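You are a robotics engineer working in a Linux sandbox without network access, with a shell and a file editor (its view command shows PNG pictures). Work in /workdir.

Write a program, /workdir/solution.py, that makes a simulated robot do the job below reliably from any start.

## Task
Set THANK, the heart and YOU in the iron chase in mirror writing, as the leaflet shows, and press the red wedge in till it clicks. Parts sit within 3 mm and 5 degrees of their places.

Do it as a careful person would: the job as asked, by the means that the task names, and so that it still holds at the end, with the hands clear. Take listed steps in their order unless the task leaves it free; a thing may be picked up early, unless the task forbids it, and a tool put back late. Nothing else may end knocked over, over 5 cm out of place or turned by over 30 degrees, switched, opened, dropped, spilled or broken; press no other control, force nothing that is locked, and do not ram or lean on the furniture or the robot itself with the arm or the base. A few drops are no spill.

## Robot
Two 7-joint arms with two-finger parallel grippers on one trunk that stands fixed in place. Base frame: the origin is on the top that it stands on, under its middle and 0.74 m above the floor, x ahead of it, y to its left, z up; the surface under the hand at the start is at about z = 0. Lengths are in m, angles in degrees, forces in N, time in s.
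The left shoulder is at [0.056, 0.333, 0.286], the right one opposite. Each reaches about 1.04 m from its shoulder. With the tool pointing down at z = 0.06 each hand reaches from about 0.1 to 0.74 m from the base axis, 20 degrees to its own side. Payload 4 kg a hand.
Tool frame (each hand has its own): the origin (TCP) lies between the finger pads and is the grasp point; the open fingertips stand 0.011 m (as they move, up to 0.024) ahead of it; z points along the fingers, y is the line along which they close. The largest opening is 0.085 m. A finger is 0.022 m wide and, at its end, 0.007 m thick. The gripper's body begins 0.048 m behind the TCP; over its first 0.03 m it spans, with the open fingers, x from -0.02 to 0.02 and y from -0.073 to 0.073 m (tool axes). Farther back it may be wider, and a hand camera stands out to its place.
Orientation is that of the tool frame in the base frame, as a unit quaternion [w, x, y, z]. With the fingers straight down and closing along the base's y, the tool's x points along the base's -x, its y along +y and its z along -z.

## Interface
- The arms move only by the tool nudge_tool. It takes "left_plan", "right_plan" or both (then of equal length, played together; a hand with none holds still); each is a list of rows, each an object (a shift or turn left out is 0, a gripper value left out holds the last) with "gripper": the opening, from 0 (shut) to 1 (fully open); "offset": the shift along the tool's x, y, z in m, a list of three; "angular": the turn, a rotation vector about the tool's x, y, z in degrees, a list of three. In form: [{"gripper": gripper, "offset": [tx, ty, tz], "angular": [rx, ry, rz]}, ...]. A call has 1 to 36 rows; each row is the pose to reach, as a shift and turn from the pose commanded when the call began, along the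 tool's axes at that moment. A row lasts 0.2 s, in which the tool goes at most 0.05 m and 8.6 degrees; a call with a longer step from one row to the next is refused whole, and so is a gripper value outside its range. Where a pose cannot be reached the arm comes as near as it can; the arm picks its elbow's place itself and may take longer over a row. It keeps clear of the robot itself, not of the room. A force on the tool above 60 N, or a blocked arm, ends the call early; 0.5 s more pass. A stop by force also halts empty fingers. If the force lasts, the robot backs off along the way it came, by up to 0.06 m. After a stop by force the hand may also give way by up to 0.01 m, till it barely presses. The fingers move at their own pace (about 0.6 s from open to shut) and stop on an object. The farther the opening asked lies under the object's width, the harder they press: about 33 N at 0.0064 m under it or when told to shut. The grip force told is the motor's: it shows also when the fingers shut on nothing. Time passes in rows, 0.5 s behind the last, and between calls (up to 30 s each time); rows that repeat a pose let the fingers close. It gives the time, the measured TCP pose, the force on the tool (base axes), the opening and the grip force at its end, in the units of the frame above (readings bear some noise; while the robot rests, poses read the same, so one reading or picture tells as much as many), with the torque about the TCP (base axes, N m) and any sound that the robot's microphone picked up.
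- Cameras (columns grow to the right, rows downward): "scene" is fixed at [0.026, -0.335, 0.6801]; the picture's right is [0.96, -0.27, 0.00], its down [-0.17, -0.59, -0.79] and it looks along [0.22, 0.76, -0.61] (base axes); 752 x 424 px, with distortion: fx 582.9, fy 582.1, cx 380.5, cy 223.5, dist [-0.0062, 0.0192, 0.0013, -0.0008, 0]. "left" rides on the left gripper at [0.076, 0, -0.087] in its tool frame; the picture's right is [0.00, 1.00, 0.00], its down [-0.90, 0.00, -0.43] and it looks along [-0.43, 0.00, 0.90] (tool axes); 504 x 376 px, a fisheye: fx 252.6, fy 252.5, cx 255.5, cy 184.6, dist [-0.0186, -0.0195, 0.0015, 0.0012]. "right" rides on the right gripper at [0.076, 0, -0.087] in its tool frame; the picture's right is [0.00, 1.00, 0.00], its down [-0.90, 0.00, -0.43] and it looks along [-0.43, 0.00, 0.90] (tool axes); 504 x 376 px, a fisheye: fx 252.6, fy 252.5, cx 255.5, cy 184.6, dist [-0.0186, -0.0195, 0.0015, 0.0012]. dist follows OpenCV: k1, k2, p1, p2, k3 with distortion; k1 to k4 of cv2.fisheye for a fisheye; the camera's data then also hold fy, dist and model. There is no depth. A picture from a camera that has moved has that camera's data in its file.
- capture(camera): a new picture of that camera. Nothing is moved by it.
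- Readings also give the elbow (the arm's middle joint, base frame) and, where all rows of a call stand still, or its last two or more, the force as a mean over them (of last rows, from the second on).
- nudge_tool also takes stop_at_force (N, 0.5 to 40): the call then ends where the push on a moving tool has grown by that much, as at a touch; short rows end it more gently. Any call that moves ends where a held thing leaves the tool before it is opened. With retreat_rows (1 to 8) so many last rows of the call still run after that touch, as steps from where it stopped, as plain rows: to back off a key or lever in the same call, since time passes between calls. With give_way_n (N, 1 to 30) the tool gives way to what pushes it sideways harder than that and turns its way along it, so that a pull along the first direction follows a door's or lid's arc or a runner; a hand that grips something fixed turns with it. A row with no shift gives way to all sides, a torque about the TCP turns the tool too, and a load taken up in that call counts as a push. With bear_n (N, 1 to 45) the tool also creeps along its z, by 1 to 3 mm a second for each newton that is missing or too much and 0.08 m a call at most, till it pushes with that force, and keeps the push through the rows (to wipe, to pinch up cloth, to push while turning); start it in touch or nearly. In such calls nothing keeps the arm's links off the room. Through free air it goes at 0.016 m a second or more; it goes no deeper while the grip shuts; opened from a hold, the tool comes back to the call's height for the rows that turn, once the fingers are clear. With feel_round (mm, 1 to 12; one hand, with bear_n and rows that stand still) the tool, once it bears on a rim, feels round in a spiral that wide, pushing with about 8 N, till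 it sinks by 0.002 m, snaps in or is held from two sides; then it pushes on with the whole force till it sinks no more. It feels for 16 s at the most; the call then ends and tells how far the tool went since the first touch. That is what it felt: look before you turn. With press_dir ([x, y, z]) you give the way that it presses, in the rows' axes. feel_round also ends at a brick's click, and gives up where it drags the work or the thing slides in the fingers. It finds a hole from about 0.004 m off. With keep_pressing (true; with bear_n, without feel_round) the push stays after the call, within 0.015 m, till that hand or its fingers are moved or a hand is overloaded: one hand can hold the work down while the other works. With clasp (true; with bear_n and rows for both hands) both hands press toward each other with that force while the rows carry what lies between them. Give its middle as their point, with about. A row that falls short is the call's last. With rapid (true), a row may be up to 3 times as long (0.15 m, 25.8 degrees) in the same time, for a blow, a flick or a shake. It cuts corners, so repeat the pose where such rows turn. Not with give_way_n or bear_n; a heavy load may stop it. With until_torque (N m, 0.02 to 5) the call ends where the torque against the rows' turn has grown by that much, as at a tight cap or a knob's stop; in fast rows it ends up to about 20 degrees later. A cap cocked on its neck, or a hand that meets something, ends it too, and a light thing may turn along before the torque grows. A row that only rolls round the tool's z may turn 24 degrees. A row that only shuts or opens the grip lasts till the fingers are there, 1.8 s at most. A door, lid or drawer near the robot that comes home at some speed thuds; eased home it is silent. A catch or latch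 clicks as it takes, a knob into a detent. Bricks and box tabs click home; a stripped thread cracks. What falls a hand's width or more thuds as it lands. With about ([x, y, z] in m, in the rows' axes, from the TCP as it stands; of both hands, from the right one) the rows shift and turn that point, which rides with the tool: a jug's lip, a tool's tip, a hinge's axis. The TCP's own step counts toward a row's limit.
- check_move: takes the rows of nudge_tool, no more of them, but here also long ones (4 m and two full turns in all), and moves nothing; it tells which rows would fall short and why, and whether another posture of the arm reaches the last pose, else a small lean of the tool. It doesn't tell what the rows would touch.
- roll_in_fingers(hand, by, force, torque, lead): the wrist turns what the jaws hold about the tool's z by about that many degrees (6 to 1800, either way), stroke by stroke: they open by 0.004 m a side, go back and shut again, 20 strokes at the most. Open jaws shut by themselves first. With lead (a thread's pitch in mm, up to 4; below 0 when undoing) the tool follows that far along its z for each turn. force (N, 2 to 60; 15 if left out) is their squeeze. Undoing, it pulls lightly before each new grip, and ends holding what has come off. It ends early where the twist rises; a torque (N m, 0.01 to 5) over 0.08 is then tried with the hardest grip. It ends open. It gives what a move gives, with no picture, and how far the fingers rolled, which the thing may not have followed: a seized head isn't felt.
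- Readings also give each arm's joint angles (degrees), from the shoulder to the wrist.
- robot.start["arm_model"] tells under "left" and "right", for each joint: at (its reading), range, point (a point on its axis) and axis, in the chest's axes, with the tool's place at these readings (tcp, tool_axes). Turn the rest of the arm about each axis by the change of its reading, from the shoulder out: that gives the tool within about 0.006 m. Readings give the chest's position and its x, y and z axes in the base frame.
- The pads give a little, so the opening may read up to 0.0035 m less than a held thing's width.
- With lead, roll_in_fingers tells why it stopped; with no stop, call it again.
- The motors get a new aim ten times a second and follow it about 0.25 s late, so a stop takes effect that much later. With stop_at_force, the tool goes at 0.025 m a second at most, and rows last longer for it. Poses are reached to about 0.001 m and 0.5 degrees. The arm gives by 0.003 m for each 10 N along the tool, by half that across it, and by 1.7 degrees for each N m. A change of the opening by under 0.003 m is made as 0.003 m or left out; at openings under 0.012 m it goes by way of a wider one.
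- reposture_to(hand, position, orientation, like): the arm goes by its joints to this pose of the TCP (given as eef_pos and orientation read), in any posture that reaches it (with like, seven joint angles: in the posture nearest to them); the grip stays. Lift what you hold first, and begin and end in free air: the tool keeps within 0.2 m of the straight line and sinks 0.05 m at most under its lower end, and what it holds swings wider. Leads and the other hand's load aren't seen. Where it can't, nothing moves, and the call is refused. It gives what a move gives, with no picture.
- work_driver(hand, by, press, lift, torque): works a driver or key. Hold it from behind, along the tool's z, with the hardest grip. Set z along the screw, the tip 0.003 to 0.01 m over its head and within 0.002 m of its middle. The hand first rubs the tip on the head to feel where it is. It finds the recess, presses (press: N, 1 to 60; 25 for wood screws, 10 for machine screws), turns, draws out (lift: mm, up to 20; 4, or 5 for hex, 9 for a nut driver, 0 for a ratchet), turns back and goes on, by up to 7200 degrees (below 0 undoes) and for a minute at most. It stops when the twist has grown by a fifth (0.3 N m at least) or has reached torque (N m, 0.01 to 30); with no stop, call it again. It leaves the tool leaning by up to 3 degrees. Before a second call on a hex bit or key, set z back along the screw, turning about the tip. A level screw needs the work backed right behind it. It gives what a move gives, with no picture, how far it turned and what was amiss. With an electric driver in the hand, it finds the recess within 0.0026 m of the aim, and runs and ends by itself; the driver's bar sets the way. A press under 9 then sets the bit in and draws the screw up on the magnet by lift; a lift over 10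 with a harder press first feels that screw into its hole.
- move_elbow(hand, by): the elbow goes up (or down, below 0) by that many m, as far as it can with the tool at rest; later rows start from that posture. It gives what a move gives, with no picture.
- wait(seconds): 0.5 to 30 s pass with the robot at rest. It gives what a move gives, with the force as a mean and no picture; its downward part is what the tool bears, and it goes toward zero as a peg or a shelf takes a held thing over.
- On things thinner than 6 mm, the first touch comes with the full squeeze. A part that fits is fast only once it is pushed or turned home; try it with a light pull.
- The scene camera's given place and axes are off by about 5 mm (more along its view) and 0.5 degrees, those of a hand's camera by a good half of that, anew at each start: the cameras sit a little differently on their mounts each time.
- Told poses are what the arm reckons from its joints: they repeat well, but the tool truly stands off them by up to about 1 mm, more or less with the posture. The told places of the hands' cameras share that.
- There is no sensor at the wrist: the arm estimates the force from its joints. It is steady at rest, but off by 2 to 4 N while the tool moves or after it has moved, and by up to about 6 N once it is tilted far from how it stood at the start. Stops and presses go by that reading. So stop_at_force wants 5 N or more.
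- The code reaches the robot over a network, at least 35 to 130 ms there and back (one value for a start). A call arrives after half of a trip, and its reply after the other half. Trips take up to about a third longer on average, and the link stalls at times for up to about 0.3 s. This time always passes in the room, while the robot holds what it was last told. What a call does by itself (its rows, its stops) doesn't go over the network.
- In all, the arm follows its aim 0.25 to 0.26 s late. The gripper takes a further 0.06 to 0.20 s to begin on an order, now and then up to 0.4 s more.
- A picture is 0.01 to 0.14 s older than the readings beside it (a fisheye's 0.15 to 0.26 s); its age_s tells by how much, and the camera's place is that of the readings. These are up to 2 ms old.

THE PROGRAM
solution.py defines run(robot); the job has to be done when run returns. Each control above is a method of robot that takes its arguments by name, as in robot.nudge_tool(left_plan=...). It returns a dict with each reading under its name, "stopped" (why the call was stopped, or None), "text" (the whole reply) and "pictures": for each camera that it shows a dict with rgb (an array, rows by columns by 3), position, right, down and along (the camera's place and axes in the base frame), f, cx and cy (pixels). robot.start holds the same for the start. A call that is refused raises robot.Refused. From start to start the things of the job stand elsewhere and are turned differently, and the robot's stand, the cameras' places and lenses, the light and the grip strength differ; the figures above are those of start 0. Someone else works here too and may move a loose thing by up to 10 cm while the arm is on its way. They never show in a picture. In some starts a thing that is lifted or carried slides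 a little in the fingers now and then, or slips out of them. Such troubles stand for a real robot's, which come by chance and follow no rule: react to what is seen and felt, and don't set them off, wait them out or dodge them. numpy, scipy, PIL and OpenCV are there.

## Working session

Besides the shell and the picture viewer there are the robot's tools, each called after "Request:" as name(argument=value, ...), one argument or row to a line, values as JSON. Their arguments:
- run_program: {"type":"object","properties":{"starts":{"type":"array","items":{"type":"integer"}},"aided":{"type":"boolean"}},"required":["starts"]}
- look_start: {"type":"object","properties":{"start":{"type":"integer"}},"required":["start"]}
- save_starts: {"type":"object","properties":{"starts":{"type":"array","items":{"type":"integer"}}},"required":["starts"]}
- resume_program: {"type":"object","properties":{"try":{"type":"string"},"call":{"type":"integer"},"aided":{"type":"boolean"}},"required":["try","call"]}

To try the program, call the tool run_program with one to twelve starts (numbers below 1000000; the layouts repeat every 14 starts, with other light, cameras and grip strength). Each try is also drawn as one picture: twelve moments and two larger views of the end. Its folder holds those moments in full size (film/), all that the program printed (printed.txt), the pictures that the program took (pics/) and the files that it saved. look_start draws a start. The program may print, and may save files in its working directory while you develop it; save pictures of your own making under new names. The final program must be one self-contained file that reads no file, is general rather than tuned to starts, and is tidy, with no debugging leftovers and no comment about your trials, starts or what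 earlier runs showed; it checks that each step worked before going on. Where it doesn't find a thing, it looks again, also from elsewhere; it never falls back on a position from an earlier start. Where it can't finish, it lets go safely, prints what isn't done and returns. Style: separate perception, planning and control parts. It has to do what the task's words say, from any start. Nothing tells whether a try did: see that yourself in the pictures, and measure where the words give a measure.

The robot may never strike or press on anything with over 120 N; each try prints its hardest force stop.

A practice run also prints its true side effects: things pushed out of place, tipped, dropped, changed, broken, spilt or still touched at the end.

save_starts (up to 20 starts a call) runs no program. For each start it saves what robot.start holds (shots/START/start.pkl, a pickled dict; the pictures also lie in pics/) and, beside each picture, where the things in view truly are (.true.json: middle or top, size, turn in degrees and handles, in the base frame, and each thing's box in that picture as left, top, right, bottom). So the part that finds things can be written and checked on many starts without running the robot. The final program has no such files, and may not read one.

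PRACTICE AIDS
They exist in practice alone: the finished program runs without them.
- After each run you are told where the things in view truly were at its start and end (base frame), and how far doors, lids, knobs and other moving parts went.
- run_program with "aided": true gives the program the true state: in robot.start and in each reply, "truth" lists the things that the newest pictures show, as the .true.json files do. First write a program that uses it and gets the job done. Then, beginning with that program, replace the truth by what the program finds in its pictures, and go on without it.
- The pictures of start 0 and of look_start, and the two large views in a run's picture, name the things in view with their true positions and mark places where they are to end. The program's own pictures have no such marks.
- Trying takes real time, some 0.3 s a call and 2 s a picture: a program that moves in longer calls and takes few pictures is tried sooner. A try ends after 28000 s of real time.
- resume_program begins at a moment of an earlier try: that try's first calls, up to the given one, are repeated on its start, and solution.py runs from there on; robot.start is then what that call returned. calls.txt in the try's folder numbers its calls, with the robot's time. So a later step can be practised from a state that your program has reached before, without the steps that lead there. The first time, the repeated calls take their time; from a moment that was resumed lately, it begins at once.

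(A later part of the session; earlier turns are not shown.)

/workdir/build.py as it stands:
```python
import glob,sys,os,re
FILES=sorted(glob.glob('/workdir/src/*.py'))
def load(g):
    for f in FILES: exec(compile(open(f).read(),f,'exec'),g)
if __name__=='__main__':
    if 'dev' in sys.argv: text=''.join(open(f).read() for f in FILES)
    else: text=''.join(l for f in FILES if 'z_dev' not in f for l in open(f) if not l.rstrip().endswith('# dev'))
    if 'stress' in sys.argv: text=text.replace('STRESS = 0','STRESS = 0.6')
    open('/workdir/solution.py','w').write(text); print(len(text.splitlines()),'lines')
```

```bash
cd /workdir; cat src/f_scene.py; cat src/z_dev.py
```

```text
# ======================================================================================================
# Perception: keeping track of where everything is
# ======================================================================================================

CLEAR_LEAD = 1.35  # by this factor a fit has to beat every other reading of a piece
POOR_FIT = 0.4  # a fit that leaves this share of a patch unexplained is no piece
NEAR_BOARD = 0.12


@dataclass(eq=False)
class Piece:
    fit: Fit
    views: list  # the pictures since it last moved
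    read: bool = False  # whether its kind and its way up are known
    guesses: list = field(default_factory=list)  # the fits that those pictures don't rule out
    looks: list = field(default_factory=list)  # the directions from which a closer look has been tried
    moves: int = 0  # how often it has been put down
    slides: int = 0  # how often it has slid in the fingers
    misses: int = 0  # how often in a row it couldn't be taken up
    failures: list = field(default_factory=list)  # tool poses at which it couldn't be taken up or put down

    @property
    def name(self):
        return self.fit.shape.name

    @property
    def upright(self):
        return self.fit.pose.R[2, 2] > 0.7

    @property
    def spare(self):
        return self.read and self.name not in LINE

    @property
    def given_up(self):
        return self.moves > 9 or self.misses > 9

    @property
    def facing_known(self):
        return all(fit.pose.R[:, 2] @ self.fit.pose.R[:, 2] > 0.7 for fit in self.guesses)

    def keep(self, view):
        """Adds a view, and drops all but the nearest few."""
        self.views = sorted(self.views + [view], key=lambda view: np.linalg.norm(view.pose.p - self.fit.pose.p))[:6]

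    def doubt(self, views):
        """Has the piece read anew, starting from these views."""
        self.views, self.looks, self.read = list(views), [], False


class Scene:
    def __init__(self, board, leaflet):
        self.board, self.leaflet, self.chase = board, leaflet, board
        self.surveyed = False  # till a survey has found them, chase and pieces may be anywhere on the board
        self.pieces, self.last_seen = [], {}
        self.margin = NEAR_BOARD  # how far beyond the board pieces are looked for

    def start_over(self, board, leaflet, chase, views):
        """Takes in a survey. Of what was known before, only the pieces that stand in the chase are kept."""
        self.board, self.leaflet, self.surveyed = board, leaflet, True
        self.pieces = self.in_chase()
        self.move_chase(chase)
        for piece in self.pieces:
            piece.views = list(views)
        self.add_pieces(views)

    def in_chase(self):
        return [piece for piece in self.pieces if piece.fit.level == CHASE_FLOOR]

    def move_chase(self, chase):
        for piece in self.in_chase():
            piece.fit = replace(piece.fit, pose=chase * self.chase.inverse() * piece.fit.pose)
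        self.chase = chase

    def others(self, piece):
        return [other for other in self.pieces if other is not piece]

    def surroundings(self, piece=None):
        return Surroundings(self.board, self.chase, self.leaflet, [other.fit.box for other in self.others(piece)])

    def named(self, name):
        return next((piece for piece in self.pieces if piece.read and piece.name == name), None)

    def slot(self, name):
        """Where a piece belongs: the type is set close from the start of the line, the wedge fills the rest."""
        before = sum(2 * SHAPES[other].half[0] + 0.1 * MM for other in LINE[:LINE.index(name)])
        half = SHAPES[name].half
        x = CHANNEL_HALF[0] - before - half[0]
        if name == LINE[-1]:
            x = (x + half[0] - CHANNEL_HALF[0]) / 2
        return self.chase * Pose((x, 0, CHASE_FLOOR + half[2]))

    def is_set(self, piece):
        if piece is None or piece.name not in LINE or piece.fit.level != CHASE_FLOOR:
            return False
        slot = self.slot(piece.name)
        return np.linalg.norm(piece.fit.pose.p - slot.p) < 3 * MM and any(
            pose.angle_to(slot) < 7 * DEG for pose in piece.fit.twins())

    def blends_in(self, piece):
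        """Whether this is the wedge in its slot, which only touch can check: the chase is marked red there."""
        return piece.name == LINE[-1] and piece.read and self.is_set(piece)

    def still_to_set(self):
        return [name for name in LINE if not self.is_set(self.named(name))]

    def remove(self, piece):
        self.pieces.remove(piece)
        if piece.read:
            self.last_seen[piece.name] = piece.fit.pose.p

    def add_pieces(self, views):
        new = [Piece(Fit(PLAIN_BLOCK, Pose(spot)), list(views))
               for spot in piece_spots(views, self.surroundings(), self.margin)]
        self.pieces += new
        for piece in new:
            self.identify(piece)

    def try_slot(self, name, view):
        """Adds the piece if the view shows it in its slot, where it doesn't stand out from what is next to it."""
        piece = Piece(Fit(SHAPES[name], self.slot(name), level=CHASE_FLOOR), [view])
        patches = patches_of([view], piece.fit.box.grown(3 * MM), self.surroundings())
        free = all(np.linalg.norm(other.fit.pose.p - piece.fit.pose.p) > 14 * MM for other in self.pieces)
        note("try_slot", name, patches and round(missed_share(patches, piece.fit), 2))  # dev
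        if free and patches and missed_share(patches, piece.fit) < POOR_FIT:
            self.pieces.append(piece)
            self.identify(piece)

    def identify(self, piece):
        """Fits the piece to all its views. What was thought so far stands unless something else fits clearly better."""
        old, surroundings, new = piece.fit, self.surroundings(piece), piece.fit.shape is PLAIN_BLOCK
        patches = patches_of(piece.views, old.box.grown(5 * MM if new else 3 * MM), surroundings)
        if not patches or self.blends_in(piece):
            return self.remove(piece) if new else None
        taken = {other.name for other in self.others(piece) if other.read}

        def doubt(fit):
            return fit.doubt * (1.25 if fit.shape.name in taken else 1)

        kept = [] if new else [fitted(patches, old.shape, old.pose, old.level, surroundings)]
        fits = rivals(patches, kept[0], surroundings) if piece.read else recognise(patches, old.pose.p, surroundings)
        fits = sorted(kept + list(filter(surroundings.allows, fits)), key=doubt)
        if not fits:
            return self.remove(piece)
        stands = kept and doubt(kept[0]) < (1.3 if piece.read else 1.1) * doubt(fits[0])
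        piece.fit = best = kept[0] if stands else fits[0]
        note("identify", piece, fits, patches, self, old)  # dev
        if missed_share(patches, best) > POOR_FIT or np.linalg.norm(best.pose.p - old.pose.p) > 30 * MM:
            return self.remove(piece)
        piece.guesses = [fit for fit in fits if doubt(fit) < CLEAR_LEAD * doubt(best)]
        face_seen = not best.shape.face.size or any(
            patch.distance < 0.3 and patch.frame.R[:, 2] @ best.pose.R[:, 2] < -0.5 for patch in patches)
        piece.read = bool(piece.read and stands) or face_seen and all(best.agrees_with(fit) for fit in piece.guesses)
        for other in self.others(piece):
            other.read = other.read and not (piece.read and other.name == piece.name)
            if best.box.distance(other.fit.pose.p) < 4 * MM:
                self.remove(other)

    def take_in(self, view, looked_at=None):
        """Forgets the loose pieces that the view shows to be gone, measures the one looked at and adds new ones.
        Tells whether the one looked at is as it was thought to be."""
        for piece in [piece for piece in self.pieces if piece is looked_at or not self.is_set(piece)]:
            for patch in patches_of([view], piece.fit.box.grown(3 * MM), self.surroundings(piece)):
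                if patch.lacks(piece.fit):
                    note("gone", piece, patch, self)  # dev
                    self.remove(piece)
                else:
                    piece.keep(view)
        same = looked_at in self.pieces and self.measure(looked_at, view)
        self.add_pieces([view])
        return same and looked_at in self.pieces

    def measure(self, piece, view):
        """Fits a piece to a close view. Tells whether that has left its kind and its place much the same."""
        old, surroundings = piece.fit, self.surroundings(piece)
        close = patches_of([view], old.box.grown(3 * MM), surroundings)
        if not close or self.blends_in(piece):
            note("unseen", piece)  # dev
            return True
        glimpse = refine(close, old.shape, refine(close, old.shape, old.pose, FLAT, blur=2.0).pose, FLAT)
        note("confirm", piece, glimpse, close)  # dev
        if not near(glimpse.pose, old.pose, 5 * MM, 10 * DEG) or missed_share(close, glimpse) > 0.3:
            piece.doubt([view])
        self.identify(piece)
        if piece.read and piece.fit.level is not None:
            piece.fit = fitted(close, piece.fit.shape, piece.fit.pose, piece.fit.level, surroundings)
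        return piece.fit.shape is old.shape and near(piece.fit.pose, old.pose, 7 * MM, 12 * DEG)

    def chase_gone(self, view):
        """Whether the mat shows where one of the four sides of the chase's rim should be."""
        points, outward = CHASE_OUTER
        rim = self.chase.to_world(points - 4 * MM * outward)
        green = np.where(np.linalg.norm(rim - view.pose.p, axis=1) < 0.3, view.values(view.green, rim), np.nan)
        sides = [green[outward @ way > 0.5] for way in np.unique(outward, axis=0)]
        return any((side > 0.7).sum() > 5 + 0.3 * np.isfinite(side).sum() for side in sides)

    def measure_chase(self, views):
        """Fits the chase anew; what stands in it is taken to have moved along. Tells whether its rim was found."""
        chase, share = fit_chase(views, self.chase, [piece.fit.box for piece in self.pieces], (5, 4, 3, 2), 2 * MM)
        note("chase", self.chase, chase, share)  # dev
        if share > 0.4:
            self.move_chase(chase)
        return share > 0.4

    def has_slid(self, view, tool, load):
        """Whether the view shows a held piece clearly off the place between the pads where it was grasped."""
        bare, held = copy.copy(view), load.box.moved(tool)
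        bare.load = []
        patch = Patch(bare, held.grown(6 * MM), self.surroundings())
        shifts = np.array([(x, 0, z) for x in np.arange(-6, 6.1, 1.5) for z in range(0, 13, 2)]) * MM @ tool.R.T
        costs = np.array([np.square(patch.errors(load.shape, held.pose.shifted(shift))).sum() for shift in shifts])
        seen = np.linalg.norm(np.cross(shifts, patch.frame.R[:, 2]), axis=1)
        note("hold", self, bare, tool, load, shifts, costs, seen)  # dev
        return costs[seen > 3.5 * MM].min() < 0.6 * costs[seen < 2 * MM].min()


# dev
import pickle, time, os
CLOCK = [0.0]
def mm(x, d=1): return np.round(np.asarray(x) / MM, d).tolist()
def rel(a, b):
    return f"d{mm(b.to_local(a.p))} r{np.round(turn_vector(b.R.T @ a.R) / DEG, 1).tolist()}"
def desc(f): return f"{f.shape.name}{mm(f.pose.p, 0)} up{np.round(f.pose.R[2], 1).tolist()} y{f.pose.yaw / DEG:.0f} L{None if f.level is None else round(f.level / MM)}"
HOOK = [None]; LOG = ["log.txt"]
EVENTS = []
def dpose(p): return (p.p, p.R)
def dfit(f): return (f.shape.name, dpose(f.pose), f.level)
def dview(v):
    d = {k: getattr(v, k) for k in ("rgb", "focal", "centre", "dist", "fisheye")}
    return dict(d, bias=v.bias.copy(), told=dpose(v.told), hand=[(dpose(b.pose), b.half) for b in v.hand], load=[(dpose(b.pose), b.half) for b in v.load])
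def record(kind, sc, views, **more):
    if LOG[0] == "log.txt":
        EVENTS.append(dict(more, kind=kind, t=CLOCK[0], views=[dview(v) for v in views], scene=dict(board=dpose(sc.board), leaflet=dpose(sc.leaflet), chase=dpose(sc.chase), pieces=[(dfit(p.fit), p.read, [], p.moves) for p in sc.pieces])))
def note(kind, *a):
    if HOOK[0]: HOOK[0](kind, *a)
    t = ""
    if kind == "identify":
        p, fits, patches, sc, old = a; b = p.fit; record(kind, sc, [q.view for q in patches], old=dfit(old), fit=dfit(b), index=sc.pieces.index(p), read=p.read); r = next((f for f in fits if not f.agrees_with(b)), b)
        t = f"{desc(b)} n{len(patches)} miss{missed_share(patches, b):.2f} rival {r.shape.name} {r.doubt / b.doubt:.2f}"
    elif kind == "gone": t = f"{desc(a[0].fit)} {a[1].distance:.2f}"; record(kind, a[2], [a[1].view], index=a[2].pieces.index(a[0]))
    elif kind == "unseen": t = desc(a[0].fit)
    elif kind == "confirm": t = f"{a[0].name} {rel(a[1].pose, a[0].fit.pose)} miss{missed_share(a[2], a[1]):.2f} vis{a[2][0].visible:.2f}"
    elif kind == "chase": t = f"{rel(a[1], a[0])} share{a[2]:.2f}"
    elif kind == "hold":
        sc, view, tool, load, shifts, costs, seen = a; record(kind, sc, [view], tool=dpose(tool), load=dfit(load))
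        far, firm = costs[seen > 3.5 * MM].min(), costs[seen < 2 * MM].min()
        t = f"{load.shape.name} best{mm(shifts[costs.argmin()] @ tool.R)} ratio {far / firm:.2f} firm {firm:.0f}" + " SLID" * int(far < 0.6 * firm)
    elif kind == "stopped": t = f"{a[0].side} {mm(a[0].pose.p - a[1].p)} F{np.round(a[0].reading('ft_force'), 1).tolist()} {str(a[0].reply['stopped'])[:110]}"
    elif kind == "check":
        if "every row is in reach" in a[0]["text"]: return
        t = a[0]["text"][:160].replace("\n", " ")
    elif kind == "picked": t = f"{a[0].name} err{mm(a[1].pose.p - a[2].p)} short{a[3] / MM:.1f} w{a[1].width / MM:.1f}"
    elif kind in ("touch", "over rim", "entry", "slid", "on wedge", "pressed"):
        t = f"err{mm(a[0].pose.p - a[1].p)} a{a[0].pose.angle_to(a[1]) / DEG:.1f} F{np.round(a[0].reading('ft_force'), 1).tolist()} {[round(float(x), 4) for x in a[2:]]} {a[0].heard}"
    elif kind == "action": t = f"--- {a[1]} pieces {''.join((p.name[0].lower() if len(p.name) > 1 else p.name) + ('' if p.read else '?') for p in a[0].scene.pieces)}"
    elif kind == "step":
        p, s = a
        t = f"{desc(p.fit)} none" if s is None else f"{desc(p.fit)} {s.side} w{s.grasp.width / MM:.0f} cost{s.grasp.cost:.2f} mid{mm(s.grasp.tool.to_local((0, 0, 0))[[0, 2]] - (0, tip_advance(s.grasp.width)), 0)} tilt {angle_between((p.fit.pose * s.grasp.tool).R[:, 2], -UP) / DEG:.0f}>{angle_between((s.place.pose * s.grasp.tool).R[:, 2], -UP) / DEG:.0f} to {desc(s.place)}"
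    elif kind == "line": t = " ".join(f"{p.name}{mm(a[0].slot(p.name).to_local(p.fit.pose.p)[:2])}" for p in a[0].pieces if p.name in LINE)
    else: t = str(a)
    with open(LOG[0], "a") as f: print(f"{CLOCK[0]:.0f} {kind}: {t}", file=f)
class Recorder:
    def __init__(self, robot):
        self.robot, self.start, self.Refused, self.log = robot, robot.start, robot.Refused, []
    def __getattr__(self, name):
        def call(**k):
            r = getattr(self.robot, name)(**k); self.log.append((name, k, r)); CLOCK[0] = r.get("clock", CLOCK[0]); return r
        return call
    def save(self):
        if not getattr(self.robot, "replay", False) is True: pickle.dump((dict(self.start, events=EVENTS), self.log), open("log.pkl", "wb"))
_run = run
RESUME = None
def resumed(job):
    import base64
    s = pickle.loads(base64.b64decode(RESUME)); h = job.hands
    sc = h.scene = Scene(Pose(*s["board"]), Pose(*s["leaflet"])); sc.chase = Pose(*s["chase"]); sc.surveyed = True
    sc.pieces = [Piece(Fit(SHAPES[f[0]], Pose(*f[1]), level=f[2]), [], read, moves=mv) for f, read, _, mv in s["pieces"]]
    for k, b in s["bias"].items(): h.arms[k].bias[:] = b; h.arms[k].aim = h.arms[k].pose
    h.arm = h.arms[s["side"]]; job.proofread = True
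    exec(s.get("code", ""), globals(), dict(job=job, h=h, sc=sc))
_init = Job.__init__
def init(self, robot):
    _init(self, robot)
    if RESUME and robot.start["clock"] > 1: CLOCK[0] = robot.start["clock"]; resumed(self)
Job.__init__ = init
def run(robot):
    r = Recorder(robot)
    try: _run(r)
    finally: r.save()
STRESS = 0
if STRESS:
    MOST_ACTIONS = 400
    _lower, RNG, DROPPED = Hands.lower, [], []
    def lower(self, place):
        if not RNG: RNG.append(np.random.default_rng(int(self.arm.look().rgb.sum())))
        rng, arm = RNG[0], self.arm
        if place.level == CHASE_FLOOR and self.held.name not in DROPPED and rng.random() < STRESS:
            DROPPED.append(self.held.name); side = rng.choice([-1, 1]); kind = rng.choice(["slot", "slot", "slot", "wall", "wall", "back"])
            shift = dict(slot=(rng.uniform(-8, 0), side * rng.uniform(3, 13), 0), wall=(rng.uniform(-40, 20), side * rng.uniform(24, 42), 0), back=(rng.uniform(3, 18), rng.uniform(-12, 12), 0))[kind]
            yaw = rng.uniform(-45, 45) * DEG if kind == "wall" else rng.normal(0, 4) * DEG
            c = arm.aim.to_world(arm.load.pose.p); R = about_z(yaw)
            to = Pose(c + R @ (arm.aim.p - c) + self.scene.chase.R @ shift * MM, R @ arm.aim.R)
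            if arm.can_follow([to]):
                arm.follow([to], rest=2); shut = arm.opening
                arm.set_opening(shut + 22 * MM); arm.set_opening(shut)
                note("DROP", self.held.name, kind, np.round(shift).tolist(), round(yaw / DEG))
                self.check_hold()
        return _lower(self, place)
    Hands.lower = lower
```

```bash
cd /workdir; sed -n 1,270p src/m_job.py
```

```text
# ======================================================================================================
# Control: handling the pieces
# ======================================================================================================

ENTRY_GAP = 2.5 * MM  # a letter goes down this far from its neighbour and is then slid up to it
ENTRY_TRIES = np.array([0, 1, -1, 2, -2, 3, -3]) * 0.7 * MM  # sideways, while it lands on the rim
CHANNEL_DEPTH = CHASE_RIM - CHASE_FLOOR
PRESS_STEP, MOST_PRESS = 1.3 * MM, 48.0
SIDEWAYS_GIVE = 0.15 * MM  # for each newton


class Upset(Exception):
    """Something went otherwise than planned; the job goes on from what is then seen."""


class Stuck(Exception):
    """The job can't be finished."""


class Hands:
    """Both arms, of which one works while the other rests."""

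    def __init__(self, robot):
        self.arms = {side: Arm(robot, side) for side in SIDES}
        self.arm, self.scene = self.arms["right"], None
        self.held, self.step = None, None  # the piece in the fingers, and the step with which it was taken up

    def way_to(self, end, *onward):
        """A way that is clear of the scene and that the robot can follow, together with any legs after it."""
        ways = clear_ways(self.arm.side, self.arm.aim, end, self.arm.parts, obstacles(self.scene))
        return next((way for way in ways if self.arm.can_follow(way, *onward)), None)

    def go(self, way, rest=3):
        arrived = self.arm.follow(way, rest=rest)
        self.check_hold()
        if not arrived:
            raise Upset("the arm was stopped on its way")

    def travel(self, pose):
        way = self.way_to(pose)
        if way:
            self.go(way)
        return bool(way)

    def rise(self):
        """Takes the hand straight up, clear of the pieces."""
        lowest = min(box.moved(self.arm.pose).corners()[:, 2].min() for box in self.arm.parts)
        if lowest < CARRY_HEIGHT - 5 * MM:
            self.arm.follow([self.arm.aim.shifted(UP * (CARRY_HEIGHT - lowest))], step=15 * MM)

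    def park(self):
        resting = from_heading(self.arm.side, *RESTING[self.arm.side])
        if not near(self.arm.aim, resting, 10 * MM, 5 * DEG) and not self.travel(resting):
            self.arm.follow([self.arm.aim.shifted(UP * 0.1)])
            self.travel(resting)

    def use(self, side):
        if side != self.arm.side:
            self.park()
            self.arm = self.arms[side]
        return self.arm

    def view_from(self, point, direction, distance, leeway, sides=SIDES):
        """A picture of the point from about that direction; None if no hand gets there."""
        sides = sorted((side for side in sides if side == self.arm.side or not self.held), key=self.arm.side.__ne__)
        for side, pose in viewpoints(point, direction, distance, leeway, obstacles(self.scene), sides)[:12]:
            self.use(side)
            if self.travel(pose):
                return self.arm.look()
        return None

    def take_in(self, view, looked_at=None):
        if self.scene.chase_gone(view):
            self.lose_chase()
        return self.scene.take_in(view, looked_at)

    def look(self):
        view = self.arm.look()
        self.take_in(view)
        return view

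    def confirm(self, piece):
        """Looks at the piece under the hand. Tells whether it is as it was thought to be."""
        return self.take_in(self.arm.look(), piece)

    def lose_chase(self):
        self.scene.surveyed = False
        raise Upset("the chase isn't where it was")

    def check_hold(self):
        if self.held and self.arm.width < self.arm.opening + 3 * MM:
            self.scene.last_seen[self.held.name] = np.r_[self.arm.pose.to_world(self.arm.load.pose.p)[:2], 20 * MM]
            name, self.held, self.arm.load = self.held.name, None, None
            raise Upset(f"{name} slipped out of the fingers")

    def first_possible(self, piece, steps):
        """The first of the steps whose moves the robot can all make, and the way to its start."""
        unreachable = set()
        for step in itertools.islice((step for step in steps if (step.side, step.grasp) not in unreachable), 60):
            arm = self.use(step.side)
            arm.set_opening(step.grasp.width + FINGER_ROOM)
            tool, down = piece.fit.pose * step.grasp.tool, step.place.pose * step.grasp.tool
            way = self.way_to(backed_off(tool), [tool])
            parts = laden_parts(step.grasp.width, Fit(piece.fit.shape, step.grasp.tool.inverse()))
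            lifted = raised(tool, piece.fit.box)
            carries = clear_ways(step.side, lifted, raised(down, step.place.box), parts, obstacles(self.scene, piece))
            if not way:
                unreachable.add((step.side, step.grasp))
            elif any(arm.can_follow(way + [tool], [lifted, *carry, down]) for carry in itertools.islice(carries, 2)):
                return step, way
        return None, None

    def pick(self, piece, step, way):
        """Takes the piece up, unless a look from just above it shows it otherwise than thought. Tells if it's held."""
        arm, scene, grasp, was_set = self.arm, self.scene, step.grasp, self.scene.is_set(piece)
        self.go(way)
        if not self.confirm(piece) or scene.is_set(piece) != was_set:
            return False
        tool = piece.fit.pose * grasp.tool
        if clearance(*stacked([tool]), grasping_parts(grasp.width), obstacles(scene, piece))[0] < -1.5 * MM:
            return False
        arm.settle_at(backed_off(tool))
        short = arm.feel_to(tool)
        if short > 2.5 * MM:
            short = arm.feel_to(tool, 10)
        if short < 2.5 * MM:
            arm.settle_at(tool)
            arm.set_opening(grasp.width - 10 * MM)
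        note("picked", piece, arm, tool, short)  # dev
        if abs(arm.width - grasp.width) > (2.5 * MM if piece.read and grasp.sets else 7 * MM):
            arm.set_opening(grasp.width + FINGER_ROOM)
            arm.follow([backed_off(tool)], step=15 * MM, rest=3)
            print(f"The grasp of {piece.name} missed.")
            piece.doubt([])
            self.confirm(piece)
            return False
        arm.opening = min(arm.opening, arm.width - 7 * MM)
        scene.remove(piece)
        for each in self.arms.values():
            each.heard = ""
        self.held, self.step, arm.load = piece, step, Fit(piece.fit.shape, grasp.tool.inverse())
        self.go([tool.shifted(UP * 10 * MM), raised(tool, piece.fit.box)], rest=0)
        return True

    def tool_for(self, pose):
        """The tool pose that puts the held piece at this pose."""
        return pose * self.arm.load.pose.inverse()

    def deliver(self, places):
        """Puts the held piece down at the first of the places where that works."""
        if not any(map(self.put, itertools.islice(filter(self.room_at, places), 25))):
            raise Stuck(f"there is nowhere to put {self.held.name} down")

    def put(self, place):
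        return self.room_at(place) and self.travel(raised(self.tool_for(place.pose), place.box)) and self.lower(place)

    def room_at(self, place):
        tool, things = self.tool_for(place.pose), obstacles(self.scene)
        free = place.level == CHASE_FLOOR or all(
            other.fit.box.distance(place.pose.p) > 22 * MM for other in self.scene.pieces)
        return free and clearance(*stacked([tool]), grasping_parts(self.step.grasp.width), things)[0] > -1.2 * MM

    def lower(self, place):
        """From above the place, checks that it is free, sets the piece down there and lets go."""
        arm, scene, piece, in_chase = self.arm, self.scene, self.held, place.level == CHASE_FLOOR
        view, unsure = self.look(), False
        if in_chase:
            if self.slid(view):
                return False
            unsure = not scene.measure_chase([view])
            slots = Fit(place.shape, scene.slot(piece.name)).twins()
            place = replace(place, pose=min(slots, key=place.pose.angle_to))
        if not self.room_at(place):
            return False
        if not (self.enter_channel(place) if in_chase else self.touch_down(place)):
            self.rise()
            self.check_hold()
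            if unsure:
                self.lose_chase()
            return False
        piece.read = piece.read and piece.upright
        piece.fit = replace(place, pose=laid_flat(place.shape, arm.pose * arm.load.pose, place.level))
        piece.views, piece.looks, piece.misses, piece.moves = [], [], 0, piece.moves + 1
        scene.pieces.append(piece)
        self.let_go()
        self.confirm(piece)
        return True

    def slid(self, view):
        """Whether the held piece has slid in the fingers, and so has to be taken anew before it is set."""
        slid = self.held.slides < 4 and self.scene.has_slid(view, self.arm.pose, self.arm.load)
        self.held.slides += int(slid)
        return slid

    def let_go(self):
        arm = self.arm
        self.held = arm.load = None
        arm.set_opening(self.step.grasp.width + FINGER_ROOM)
        away = backed_off(arm.aim)
        arm.follow([arm.aim.shifted((away.p - arm.aim.p) / 3)], step=8 * MM)
        arm.follow([away], rest=3)

    def touch_down(self, place):
        """Lowers the held piece till it touches the mat. One that has slid touches early; that is felt twice."""
        tool = self.tool_for(place.pose)
        self.arm.settle_at(raised(tool, place.box))
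        for force, early in ((6, 5 * MM), (10, 18 * MM)):
            self.arm.feel_to(tool.shifted(-UP * 2 * MM), force)
            self.check_hold()
            note("touch", self.arm, tool)  # dev
            if self.arm.pose.p[2] < tool.p[2] + early:
                return True
        return False

    def enter_channel(self, place):
        """Lowers the held piece to the chase's floor a little off its neighbour and slides it home."""
        arm, scene, name = self.arm, self.scene, self.held.name
        home, (along, across) = self.tool_for(place.pose), scene.chase.R.T[:2]
        gap = 0 if name == LINE[-1] else ENTRY_GAP
        for aside in arm.entry_aside + ENTRY_TRIES:
            entry = home.shifted(across * aside - along * gap)
            over_rim = entry.shifted(UP * (CHANNEL_DEPTH + 2.5 * MM))
            arm.settle_at(Pose((*entry.p[:2], max(arm.pose.p[2], over_rim.p[2])), entry.R))
            if arm.pose.p[2] < over_rim.p[2] + MM or arm.feel_to(over_rim) < 2 * MM:
                arm.settle_at(over_rim)
                note("over rim", arm, over_rim)  # dev
                arm.feel_to(entry, 6)
            self.check_hold()
            note("entry", arm, entry, aside, gap)  # dev
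            if 3 * MM < arm.pose.p[2] - entry.p[2] < 8 * MM:
                arm.feel_to(entry, 12)
                self.check_hold()
            height = arm.pose.p[2] - entry.p[2]
            if height < 6.5 * MM:
                arm.entry_aside = np.clip((arm.entry_aside + aside) / 2, -MM, MM)
                if gap:
                    arm.follow([arm.aim.shifted(along * ((home.p - arm.pose.p) @ along))], step=1.5 * MM, rest=1)
                    note("slid", arm, home)  # dev
                return True
            if gap and height > CHANNEL_DEPTH + 6 * MM:
                gap += 2.5 * MM
            arm.follow([arm.aim.shifted(UP * 3.5 * MM)], rest=2)
            if self.slid(arm.look()):
                break
        return False

    def press(self, wedge):
        """Presses the wedge down with shut fingertips, harder by steps, till it clicks."""
        for side, tool in pressing_poses(self.scene, wedge)[:12]:
            arm = self.use(side)
            arm.set_opening(0)
            above = tool.shifted(UP * 25 * MM)
            way = self.way_to(above, [tool])
            if way:
                break
        else:
            raise Stuck("the wedge can't be reached to press it")
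        self.go(way)
        self.look()
        arm.settle_at(above)
        unloaded = arm.force
        for force in (7, 10):
            if arm.pose.p[2] > tool.p[2] + 3 * MM:
                arm.feel_to(tool, force)
        note("on wedge", arm, tool)  # dev
        touching = arm.aim
        if arm.pose.p[2] < tool.p[2] + 9 * MM:
            self.bear_down(tool, unloaded)
```

```bash
cd /workdir; sed -n 270,530p src/m_job.py
```

```text
            self.bear_down(tool, unloaded)
        arm.follow([touching, touching.shifted(UP * 70 * MM)], step=12 * MM, rest=2)

    def bear_down(self, seated, unloaded):
        """Pushes down harder by steps till it clicks. Under load the arm would creep sideways, off the wedge,
        so each step also takes back how far the fingertips have slid and how hard they strain sideways."""
        arm, tips = self.arm, (0, 0, tip_advance(0))
        for _ in range(60):
            load, off = arm.force - unloaded, arm.pose.to_world(tips) - seated.to_world(tips)
            note("pressed", arm, seated, *(load))  # dev
            if self.clicked or load[2] > MOST_PRESS or off[2] < -3 * MM or np.linalg.norm(off[:2]) > 6 * MM:
                return
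            creep = (off - SIDEWAYS_GIVE * load) * (1, 1, 0)
            if not arm.follow([arm.aim.shifted(-UP * PRESS_STEP - 0.8 * creep)], rest=1):
                return

    @property
    def clicked(self):
        return any(word in arm.heard for arm in self.arms.values() for word in ("snap", "click"))

    def withdraw(self):
        """Leaves the hands empty and clear of the work; what is still held is lowered till it rests."""
        arm = self.arm
        if self.held:
            arm.feel_to(arm.pose.shifted(-UP * arm.load.box.moved(arm.pose).corners()[:, 2].min()))
            self.let_go()
        self.rise()
        if self.scene:
            self.park()


# ======================================================================================================
# Control: the job
# ======================================================================================================

MOST_ACTIONS = 150


class Job:
    def __init__(self, robot):
        self.robot, self.hands = robot, Hands(robot)
        self.overviews = []
        self.surveys = self.searches = self.presses = 0
        self.stations = []  # those not yet visited in the present search
        self.proofread = False

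    @property
    def scene(self):
        return self.hands.scene

    def do(self):
        for _ in range(MOST_ACTIONS):
            try:
                if self.next_action():
                    return
            except Upset as upset:
                print(f"Going on after a mishap: {upset}.")
                self.hands.rise()
        raise Stuck("it took too many tries")

    def next_action(self):
        """Does the next thing that the scene calls for. Tells whether the job is done."""
        scene, hands = self.scene, self.hands
        if scene is None:
            self.find_workplace()
        elif not scene.surveyed:
            self.survey()
        elif hands.held:
            hands.deliver(Routes(scene, hands.held, [hands.step.grasp]).stages_for(hands.step))
        elif hands.clicked:
            self.inspect_line()
            if scene.still_to_set():
                raise Stuck("the locked line doesn't look right")
            return True
        elif scene.still_to_set():
            self.work_on(scene.still_to_set()[0])
        else:
            self.lock()
        return False

    def work_on(self, name):
        scene, last = self.scene, name == LINE[-1]
        piece, unread = scene.named(name), [piece for piece in scene.pieces if not piece.read]
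        note("action", self, name)  # dev
        self.proofread = self.proofread and last
        if last and not self.proofread:
            self.inspect_line()
            self.proofread = True
        elif piece:
            self.searches, self.stations, scene.margin = 0, [], NEAR_BOARD
            self.bring(piece)
        elif name in scene.last_seen:
            self.look_at(scene.last_seen.pop(name), direction_of(scene.board.yaw, 10 * DEG), 0.22, 50 * DEG)
        elif unread:
            self.read(sorted(reversed(unread), key=lambda piece: piece.name != name))
        else:
            self.search(name)

    def find_workplace(self):
        """Finds the board and the leaflet, in the first pictures or else in more from high up."""
        hands, views = self.hands, self.overviews
        views += [hands.arms[camera].view_of(picture) if camera in SIDES else View(picture)
                  for camera, picture in self.robot.start.get("pictures", {}).items()]
        board, more = find_board(views) if views else None, self.views_from_above()
        while board is None:
            views.append(next(more, None))
            if views[-1] is None:
                raise Stuck("the board wasn't found")
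            board = find_board(views)
        hands.scene = Scene(board, find_leaflet(views, board))
        for side in SIDES:
            hands.use(side)

    def views_from_above(self):
        yield View(self.robot.capture(camera="scene")["pictures"]["scene"])
        for side, bearings in (("left", (30, -20, 65)), ("right", (60, 30, -30, 5))):
            arm = self.hands.arms[side]
            for bearing in bearings:
                way = swing_between(side, arm.aim, from_heading(side, bearing * DEG, 0.33, 0.36, 0, 0, 0))
                if arm.can_follow(way) and arm.follow(way, rest=3):
                    yield arm.look()

    def survey(self):
        """Goes over the board with both cameras, checks them against the mat and finds the chase and the pieces."""
        hands, rough = self.hands, self.scene.board
        if self.surveys == 8:
            raise Stuck("the chase wasn't found")
        stations = survey_stations(rough, self.surveys)
        self.surveys += 1
        views = [view for side, share in (("left", stations[:2:-1]), ("right", stations[:6])) for station in share
                 if (view := hands.view_from(*station, 0.21, 50 * DEG, [side]))]
        board = views and (rough if hands.held else calibrate(views, rough, [arm.bias for arm in hands.arms.values()]))
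        chase = board and find_chase(views, board)
        if chase:
            chase, _ = fit_chase(views, chase, [], (5, 4, 3, 2), 5 * MM)
            self.scene.start_over(board, find_leaflet(self.overviews + views, board), chase, views)

    def look_at(self, point, direction, distance, leeway, piece=None):
        view = self.hands.view_from(point, direction, distance, leeway)
        if view:
            self.hands.take_in(view, piece)
        return view

    def read(self, pieces):
        """Looks closer at one of the unread pieces; when looks don't help, moves one whose face is hidden."""
        for piece in pieces:
            direction = next_look(piece)
            if direction is not None:
                piece.looks.append(direction)
                self.look_at(piece.fit.pose.p, direction, 0.155, 32 * DEG, piece)
                return
        for piece in pieces:
            if piece.upright and self.scene.named(piece.name) is None:
                piece.read = True
                return
        if not any(self.move(piece, may_set=False, may_turn_over=piece.facing_known or piece.moves > 0)
                   for piece in pieces if not piece.upright and not piece.given_up):
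            self.scene.remove(pieces[0])

    def search(self, name):
        """Looks at one more place for a missing piece."""
        scene = self.scene
        if not self.stations:
            if self.searches == 3:
                raise Stuck(f"{name} wasn't found")
            self.searches += 1
            scene.margin += 20 * MM
            self.stations = survey_stations(scene.board, self.searches)
        self.stations.sort(key=lambda station: np.linalg.norm(station[0] - self.hands.arm.pose.p))
        self.look_at(*self.stations.pop(0), 0.21 + 0.02 * self.searches, 50 * DEG)
        if not self.stations and scene.named(name) is None:
            view = self.look_at(scene.slot(name).p, direction_of(scene.chase.yaw, 40 * DEG), 0.17, 45 * DEG)
            if view:
                scene.try_slot(name, view)

    def bring(self, piece):
        """Moves a piece on towards its slot, after clearing away what lies there or keeps the fingers from it."""
        scene = self.scene
        if piece.given_up:
            raise Stuck(f"{piece.name} can't be {'taken up' if piece.misses else 'set'}")
        if self.clear_away(in_the_way(scene, piece)) or self.move(piece, may_set=piece.fit.level is not None):
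            return
        piece.misses += 1
        if piece.misses == 1 or not self.clear_away(crowding(scene, piece)):
            piece.doubt(piece.views[-1:])

    def clear_away(self, pieces):
        """Moves one of these pieces aside; spare letters stay where they are. Tells whether there was one to try."""
        unread = [piece for piece in pieces if piece.upright and not piece.read]
        if unread:
            self.read(unread)
            return True
        return any(self.move(piece, may_set=False) for piece in pieces if not piece.spare and not piece.given_up)

    def move(self, piece, may_set, may_turn_over=True):
        """Makes the next step of a piece's way. Tells whether there was one to try."""
        hands, routes = self.hands, Routes(self.scene, piece, tight_grasps(self.scene, piece), may_turn_over)
        step, way = hands.first_possible(piece, routes.steps(may_set))
        note("step", piece, step)  # dev
        if step is None:
            return False
        tool, slides = piece.fit.pose * step.grasp.tool, piece.slides
        if not hands.pick(piece, step, way):
            piece.failures += [tool] * (piece.misses > 0)
            piece.misses += 1
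        elif not hands.put(step.place):
            piece.failures += [step.place.pose * step.grasp.tool] * (piece.slides == slides)
            hands.deliver(routes.stages_for(step))
        return True

    def lock(self):
        """Presses the wedge in. When that has failed twice, takes it out so that it is read and set anew."""
        wedge = self.scene.named(LINE[-1])
        self.presses += 1
        if self.presses > 5:
            raise Stuck("the wedge doesn't click")
        if self.presses == 3 and self.move(wedge, may_set=False):
            wedge.doubt(wedge.views)
            self.proofread = False
        else:
            self.hands.press(wedge)
            if not self.hands.clicked:
                self.inspect_line()

    def inspect_line(self):
        """Reads and measures all that stands in the chase anew."""
        scene, direction = self.scene, direction_of(self.scene.chase.yaw + 150 * DEG, 10 * DEG)
        views = list(filter(None, (self.look_at(scene.chase.to_world((x * MM, 0, 30 * MM)), direction, 0.17, 45 * DEG)
                                   for x in (70, 0, -70))))
        if views:
            scene.measure_chase(views)
            for piece in scene.in_chase():
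                if piece in scene.pieces:
                    piece.views = list(views)
                    scene.identify(piece)
        note("line", scene)  # dev

    def undone(self):
        missing = self.scene.still_to_set() if self.scene else LINE
        return [f"{name} isn't set" for name in missing] + ["the wedge hasn't clicked"] * (not self.hands.clicked)


def run(robot):
    job = Job(robot)
    try:
        job.do()
        print("The line is set and the wedge has clicked in.")
    except Exception as trouble:  # whatever it was, the hand still has to let go
        import traceback; traceback.print_exc()  # dev
        print(f"Stopped: {trouble}. Not done: {', '.join(job.undone()) or 'the last check'}.")
    try:
        job.hands.withdraw()
    except (Upset, robot.Refused) as trouble:
        print(f"The hand didn't get back to its resting place: {trouble}.")
```

```bash
cd /workdir; python3 build.py && python3 lint.py; grep -n -i -E "dev$|stress|note\(|pickle|open\(|truth" solution.py; cp solution.py v/final_028.py; rm -rf src_028; cp -r src src_028
```

```text
2109 lines
undefined set()
unused ['run']
unknown attrs set()
long []
```

Request:
run_program(
  starts=[102,103,104,105,106,107,108,109,110,111,112,113],
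)

```text
start 102: the simulator could not run this start; take another

start 103: the simulator could not run this start; take another

start 104: the simulator could not run this start; take another

start 105: the simulator could not run this start; take another

start 106: the simulator could not run this start; take another

start 107: the simulator could not run this start; take another

start 108: the simulator could not run this start; take another

start 109: the simulator could not run this start; take another

start 110: the simulator could not run this start; take another

start 111: the program ran to its end; ended at 679 s after 400 calls; force stops 0; side effects: none; picture: runs/028_start111/film.png
truly, at the start (base frame, m): letter t block middle [0.16, 0.035, 0.021], turned 139.0 degrees; letter h block middle [0.228, 0.087, 0.021], turned 27.0 degrees; letter a block middle [0.319, -0.007, 0.021], turned -105.0 degrees; letter n block middle [0.18, 0.623, 0.017], turned -135.0 degrees; letter k block middle [0.174, 0.355, 0.021], turned -33.0 degrees; heart block middle [0.329, 0.436, 0.021], turned 150.0 degrees; letter y block middle [0.323, 0.598, 0.021], turned 159.0 degrees; letter o block middle [0.165, 0.411, 0.021], turned 71.0 degrees; letter u block middle [0.194, 0.266, 0.021], turned -106.0 degrees; locking wedge middle [0.189, 0.172, 0.019], turned 132.0 degrees; letter s block middle [0.326, 0.115, 0.021], turned -87.0 degrees; letter e block middle [0.261, 0.555, 0.021], turned -2.0 degrees; wood type leaflet middle [0.5, 0.3, 0.133], turned -90.0 degrees; yellow rainbow t-shirt middle [0.294, -0.249, 0.033], its own corners (two of the hem, then the upper outer ends) [[0.228, -0.252, 0.002], [0.284, -0.254, 0.001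], [0.322, -0.347, 0.001], [0.237, -0.171, 0.006]], the middle of its top edge [0.377, -0.255, 0.002], 20% lying open; iron chase middle [0.256, 0.3, 0.017], turned -90.0 degrees; wood type project board middle [0.276, 0.3, 0.005], turned -90.0 degrees
truly, at the end (base frame, m): letter t block middle [0.255, 0.202, 0.026], turned -90.0 degrees; letter h block middle [0.255, 0.222, 0.026], turned 90.0 degrees; letter a block middle [0.255, 0.244, 0.026], turned -90.0 degrees; letter n block middle [0.255, 0.267, 0.026], turned -90.0 degrees; letter k block middle [0.255, 0.288, 0.026], turned -90.0 degrees; heart block middle [0.255, 0.312, 0.026], turned -90.0 degrees; letter y block middle [0.255, 0.336, 0.026], turned -90.0 degrees; letter o block middle [0.256, 0.358, 0.026], turned -90.0 degrees; letter u block middle [0.255, 0.378, 0.026], turned -90.0 degrees; locking wedge middle [0.256, 0.398, 0.024], turned 90.0 degrees; yellow rainbow t-shirt middle [0.294, -0.249, 0.033], its own corners (two of the hem, then the upper outer ends) [[0.228, -0.252, 0.002], [0.284, -0.254, 0.001], [0.322, -0.347, 0.001], [0.237, -0.171, 0.006]], the middle of its top edge [0.377, -0.255, 0.002], 20% lying open; letter e block middle [0.261, 0.555, 0.021], turned -2.0 degrees; iron chase middle [0.256, 0.3, 0.017], turned -90.0 degrees; wood type project board middle [0.276, 0.3, 0.005], turned -90.0 degrees
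Going on after a mishap: heart slipped out of the fingers.
The line is set and the wedge has clicked in.

start 112: the simulator could not run this start; take another

start 113: the simulator could not run this start; take another
```

```bash
cd /workdir; uptime; free -m; df -h . /tmp | cat; ls runs | tail -5; ls runs/028_start111; cat runs/028_start111/printed.txt; cmp solution.py v/final_028.py && echo same; du -sh runs; ps aux --sort=-%mem | head -5
```

```text
 09:17:36 up  6:51,  0 users,  load average: 0.01, 0.06, 3.41
               total        used        free      shared  buff/cache   available
Mem:            3984         274        3802          13          61        3709
Swap:              0           0           0
Filesystem      Size  Used Avail Use% Mounted on
/dev/vda        252G  3.6G   78G   5% /
/dev/vda        252G  3.6G   78G   5% /
028_start109
028_start110
028_start111
028_start112
028_start113
calls.txt
film
film.png
pics
printed.txt
solution.py
Going on after a mishap: heart slipped out of the fingers.
The line is set and the wedge has clicked in.
same
2.1G	runs
USER       PID %CPU %MEM    VSZ   RSS TTY      STAT START   TIME COMMAND
root         1  0.4  0.3  65416 12964 ?        S<Ll 02:26   2:01 /process_api --firecracker-init --addr 0.0.0.0:2024 --max-ws-buffer-size 32768 --block-local-connections --log-vsock-port 5002 --control-vsock-port 5001 --listen-vsock-port 2024 --tcp-readiness-only --auth-required
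agent     5784  0.0  0.1   7112  4236 ?        R    09:17   0:00 ps aux --sort=-%mem
agent     5785  0.0  0.0   7696  3340 ?        S    09:17   0:00 head -5
```

View /workdir/runs/028_start111/film.png

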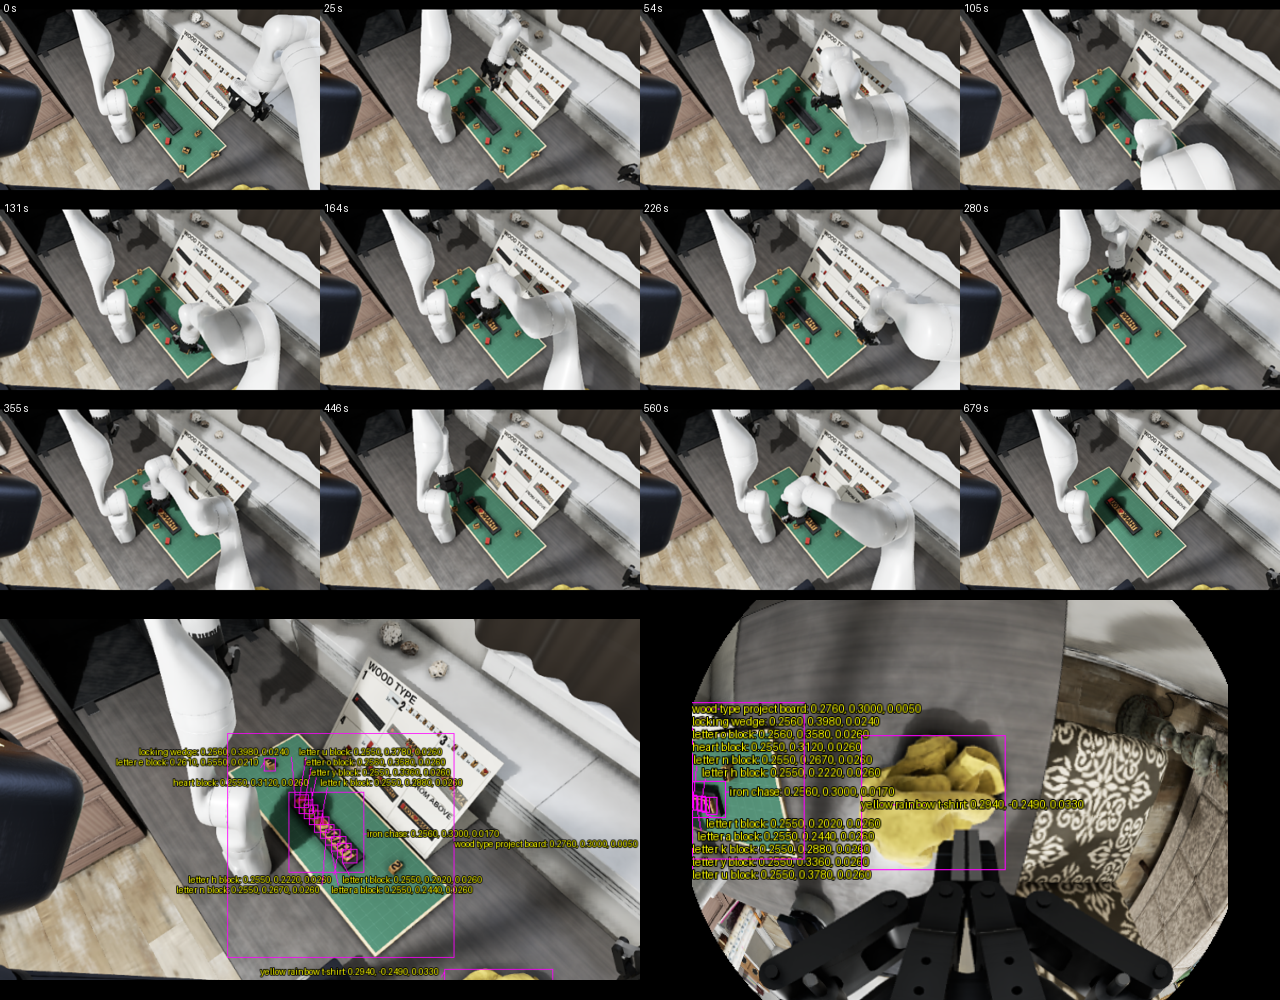

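```bash
cd /workdir; for d in runs/028_*; do echo "$d: $(ls $d | tr '\n' ' ') $(ls $d/pics 2>/dev/null | wc -l) pics; $(stat -c %y $d | cut -c12-19)"; tail -n 2 $d/printed.txt 2>/dev/null; tail -n1 $d/calls.txt 2>/dev/null | cut -c1-150; done; dmesg 2>/dev/null | tail -20
```

```text
runs/028_start102: pics printed.txt solution.py  110 pics; 07:25:21
runs/028_start103: pics printed.txt solution.py  106 pics; 07:25:20
The grasp of T missed.
Going on after a mishap: A slipped out of the fingers.
runs/028_start104: pics printed.txt solution.py  94 pics; 07:27:33
Going on after a mishap: heart slipped out of the fingers.
Going on after a mishap: heart slipped out of the fingers.
runs/028_start105: pics printed.txt solution.py  90 pics; 07:27:50
runs/028_start106: pics printed.txt solution.py  96 pics; 07:26:18
runs/028_start107: pics printed.txt solution.py  110 pics; 07:25:22
runs/028_start108: pics printed.txt solution.py  96 pics; 07:27:50
Going on after a mishap: H slipped out of the fingers.
runs/028_start109: pics printed.txt solution.py  104 pics; 07:25:15
runs/028_start110: pics printed.txt solution.py  104 pics; 07:26:31
runs/028_start111: calls.txt film film.png pics printed.txt solution.py  132 pics; 09:01:24
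Going on after a mishap: heart slipped out of the fingers.
The line is set and the wedge has clicked in.
400 679.0 s nudge_tool
runs/028_start112: pics printed.txt solution.py  96 pics; 07:26:34
runs/028_start113: pics printed.txt solution.py  92 pics; 07:27:48
```

```bash
cd /workdir; for d in runs/028_*; do f=$(ls -t $d/pics | head -1); f0=$(ls -tr $d/pics | head -1); echo "$d first $(stat -c %y $d/pics/$f0 | cut -c12-19) last $f $(stat -c %y $d/pics/$f | cut -c12-19)"; done; echo; ls -l --time-style=full-iso runs/028_start111/pics/*.png | awk '{print substr($7,1,8), $9}' | sed 's#runs.*/##' | tr '\n' ';'; echo; for d in runs/024_*; do f=$(ls -t $d/pics | head -1); f0=$(ls -tr $d/pics | head -1); echo "$d $(ls $d/pics | wc -l) first $(stat -c %y $d/pics/$f0 | cut -c12-19) last $f $(stat -c %y $d/pics/$f | cut -c12-19)"; done 2>/dev/null
```

```text
runs/028_start102 first 00:00:00 last 000_left.json 00:00:00
runs/028_start103 first 00:00:00 last 000_left.json 00:00:00
runs/028_start104 first 00:00:00 last 000_left.json 00:00:00
runs/028_start105 first 00:00:00 last 000_left.json 00:00:00
runs/028_start106 first 00:00:00 last 000_left.json 00:00:00
runs/028_start107 first 00:00:00 last 000_left.json 00:00:00
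runs/028_start108 first 00:00:00 last 000_left.json 00:00:00
runs/028_start109 first 00:00:00 last 000_left.json 00:00:00
runs/028_start110 first 00:00:00 last 000_left.json 00:00:00
runs/028_start111 first 00:00:00 last 000_left.json 00:00:00
runs/028_start112 first 00:00:00 last 000_left.json 00:00:00
runs/028_start113 first 00:00:00 last 000_left.json 00:00:00

00:00:00 000_left.png;00:00:00 000_right.png;00:00:00 000_scene.png;00:00:00 010_left.png;00:00:00 013_left.png;00:00:00 017_left.png;00:00:00 021_left.png;00:00:00 024_left.png;00:00:00 028_left.png;00:00:00 034_right.png;00:00:00 037_right.png;00:00:00 042_right.png;00:00:00 046_right.png;00:00:00 049_right.png;00:00:00 053_right.png;00:00:00 059_right.png;00:00:00 069_right.png;00:00:00 080_right.png;00:00:00 085_right.png;00:00:00 094_right.png;00:00:00 104_right.png;00:00:00 109_right.png;00:00:00 118_right.png;00:00:00 128_right.png;00:00:00 136_left.png;00:00:00 146_left.png;00:00:00 152_left.png;00:00:00 159_right.png;00:00:00 168_right.png;00:00:00 178_right.png;00:00:00 182_right.png;00:00:00 191_right.png;00:00:00 201_right.png;00:00:00 209_left.png;00:00:00 219_left.png;00:00:00 227_right.png;00:00:00 236_right.png;00:00:00 242_right.png;00:00:00 248_right.png;00:00:00 256_right.png;00:00:00 266_right.png;00:00:00 273_left.png;00:00:00 282_left.png;00:00:00 289_left.png;00:00:00 296_right.png;00:00:00 304_right.png;00:00:00 314_right.png;00:00:00 320_left.png;00:00:00 331_left.png;00:00:00 337_left.png;00:00:00 344_right.png;00:00:00 352_right.png;00:00:00 361_right.png;00:00:00 366_right.png;00:00:00 374_right.png;00:00:00 383_right.png;00:00:00 387_right.png;00:00:00 390_right.png;00:00:00 393_right.png;00:00:00 397_right.png;00:00:00 406_right.png;00:00:00 414_right.png;00:00:00 418_right.png;00:00:00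 436_right.png;00:00:00 439_right.png;00:00:00 442_right.png;
runs/024_start100 0 first  last  
runs/024_start101 0 first  last  
runs/024_start94 0 first  last  
runs/024_start95 0 first  last  
runs/024_start96 0 first  last  
runs/024_start97 0 first  last  
runs/024_start98 0 first  last  
runs/024_start99 0 first  last  
```

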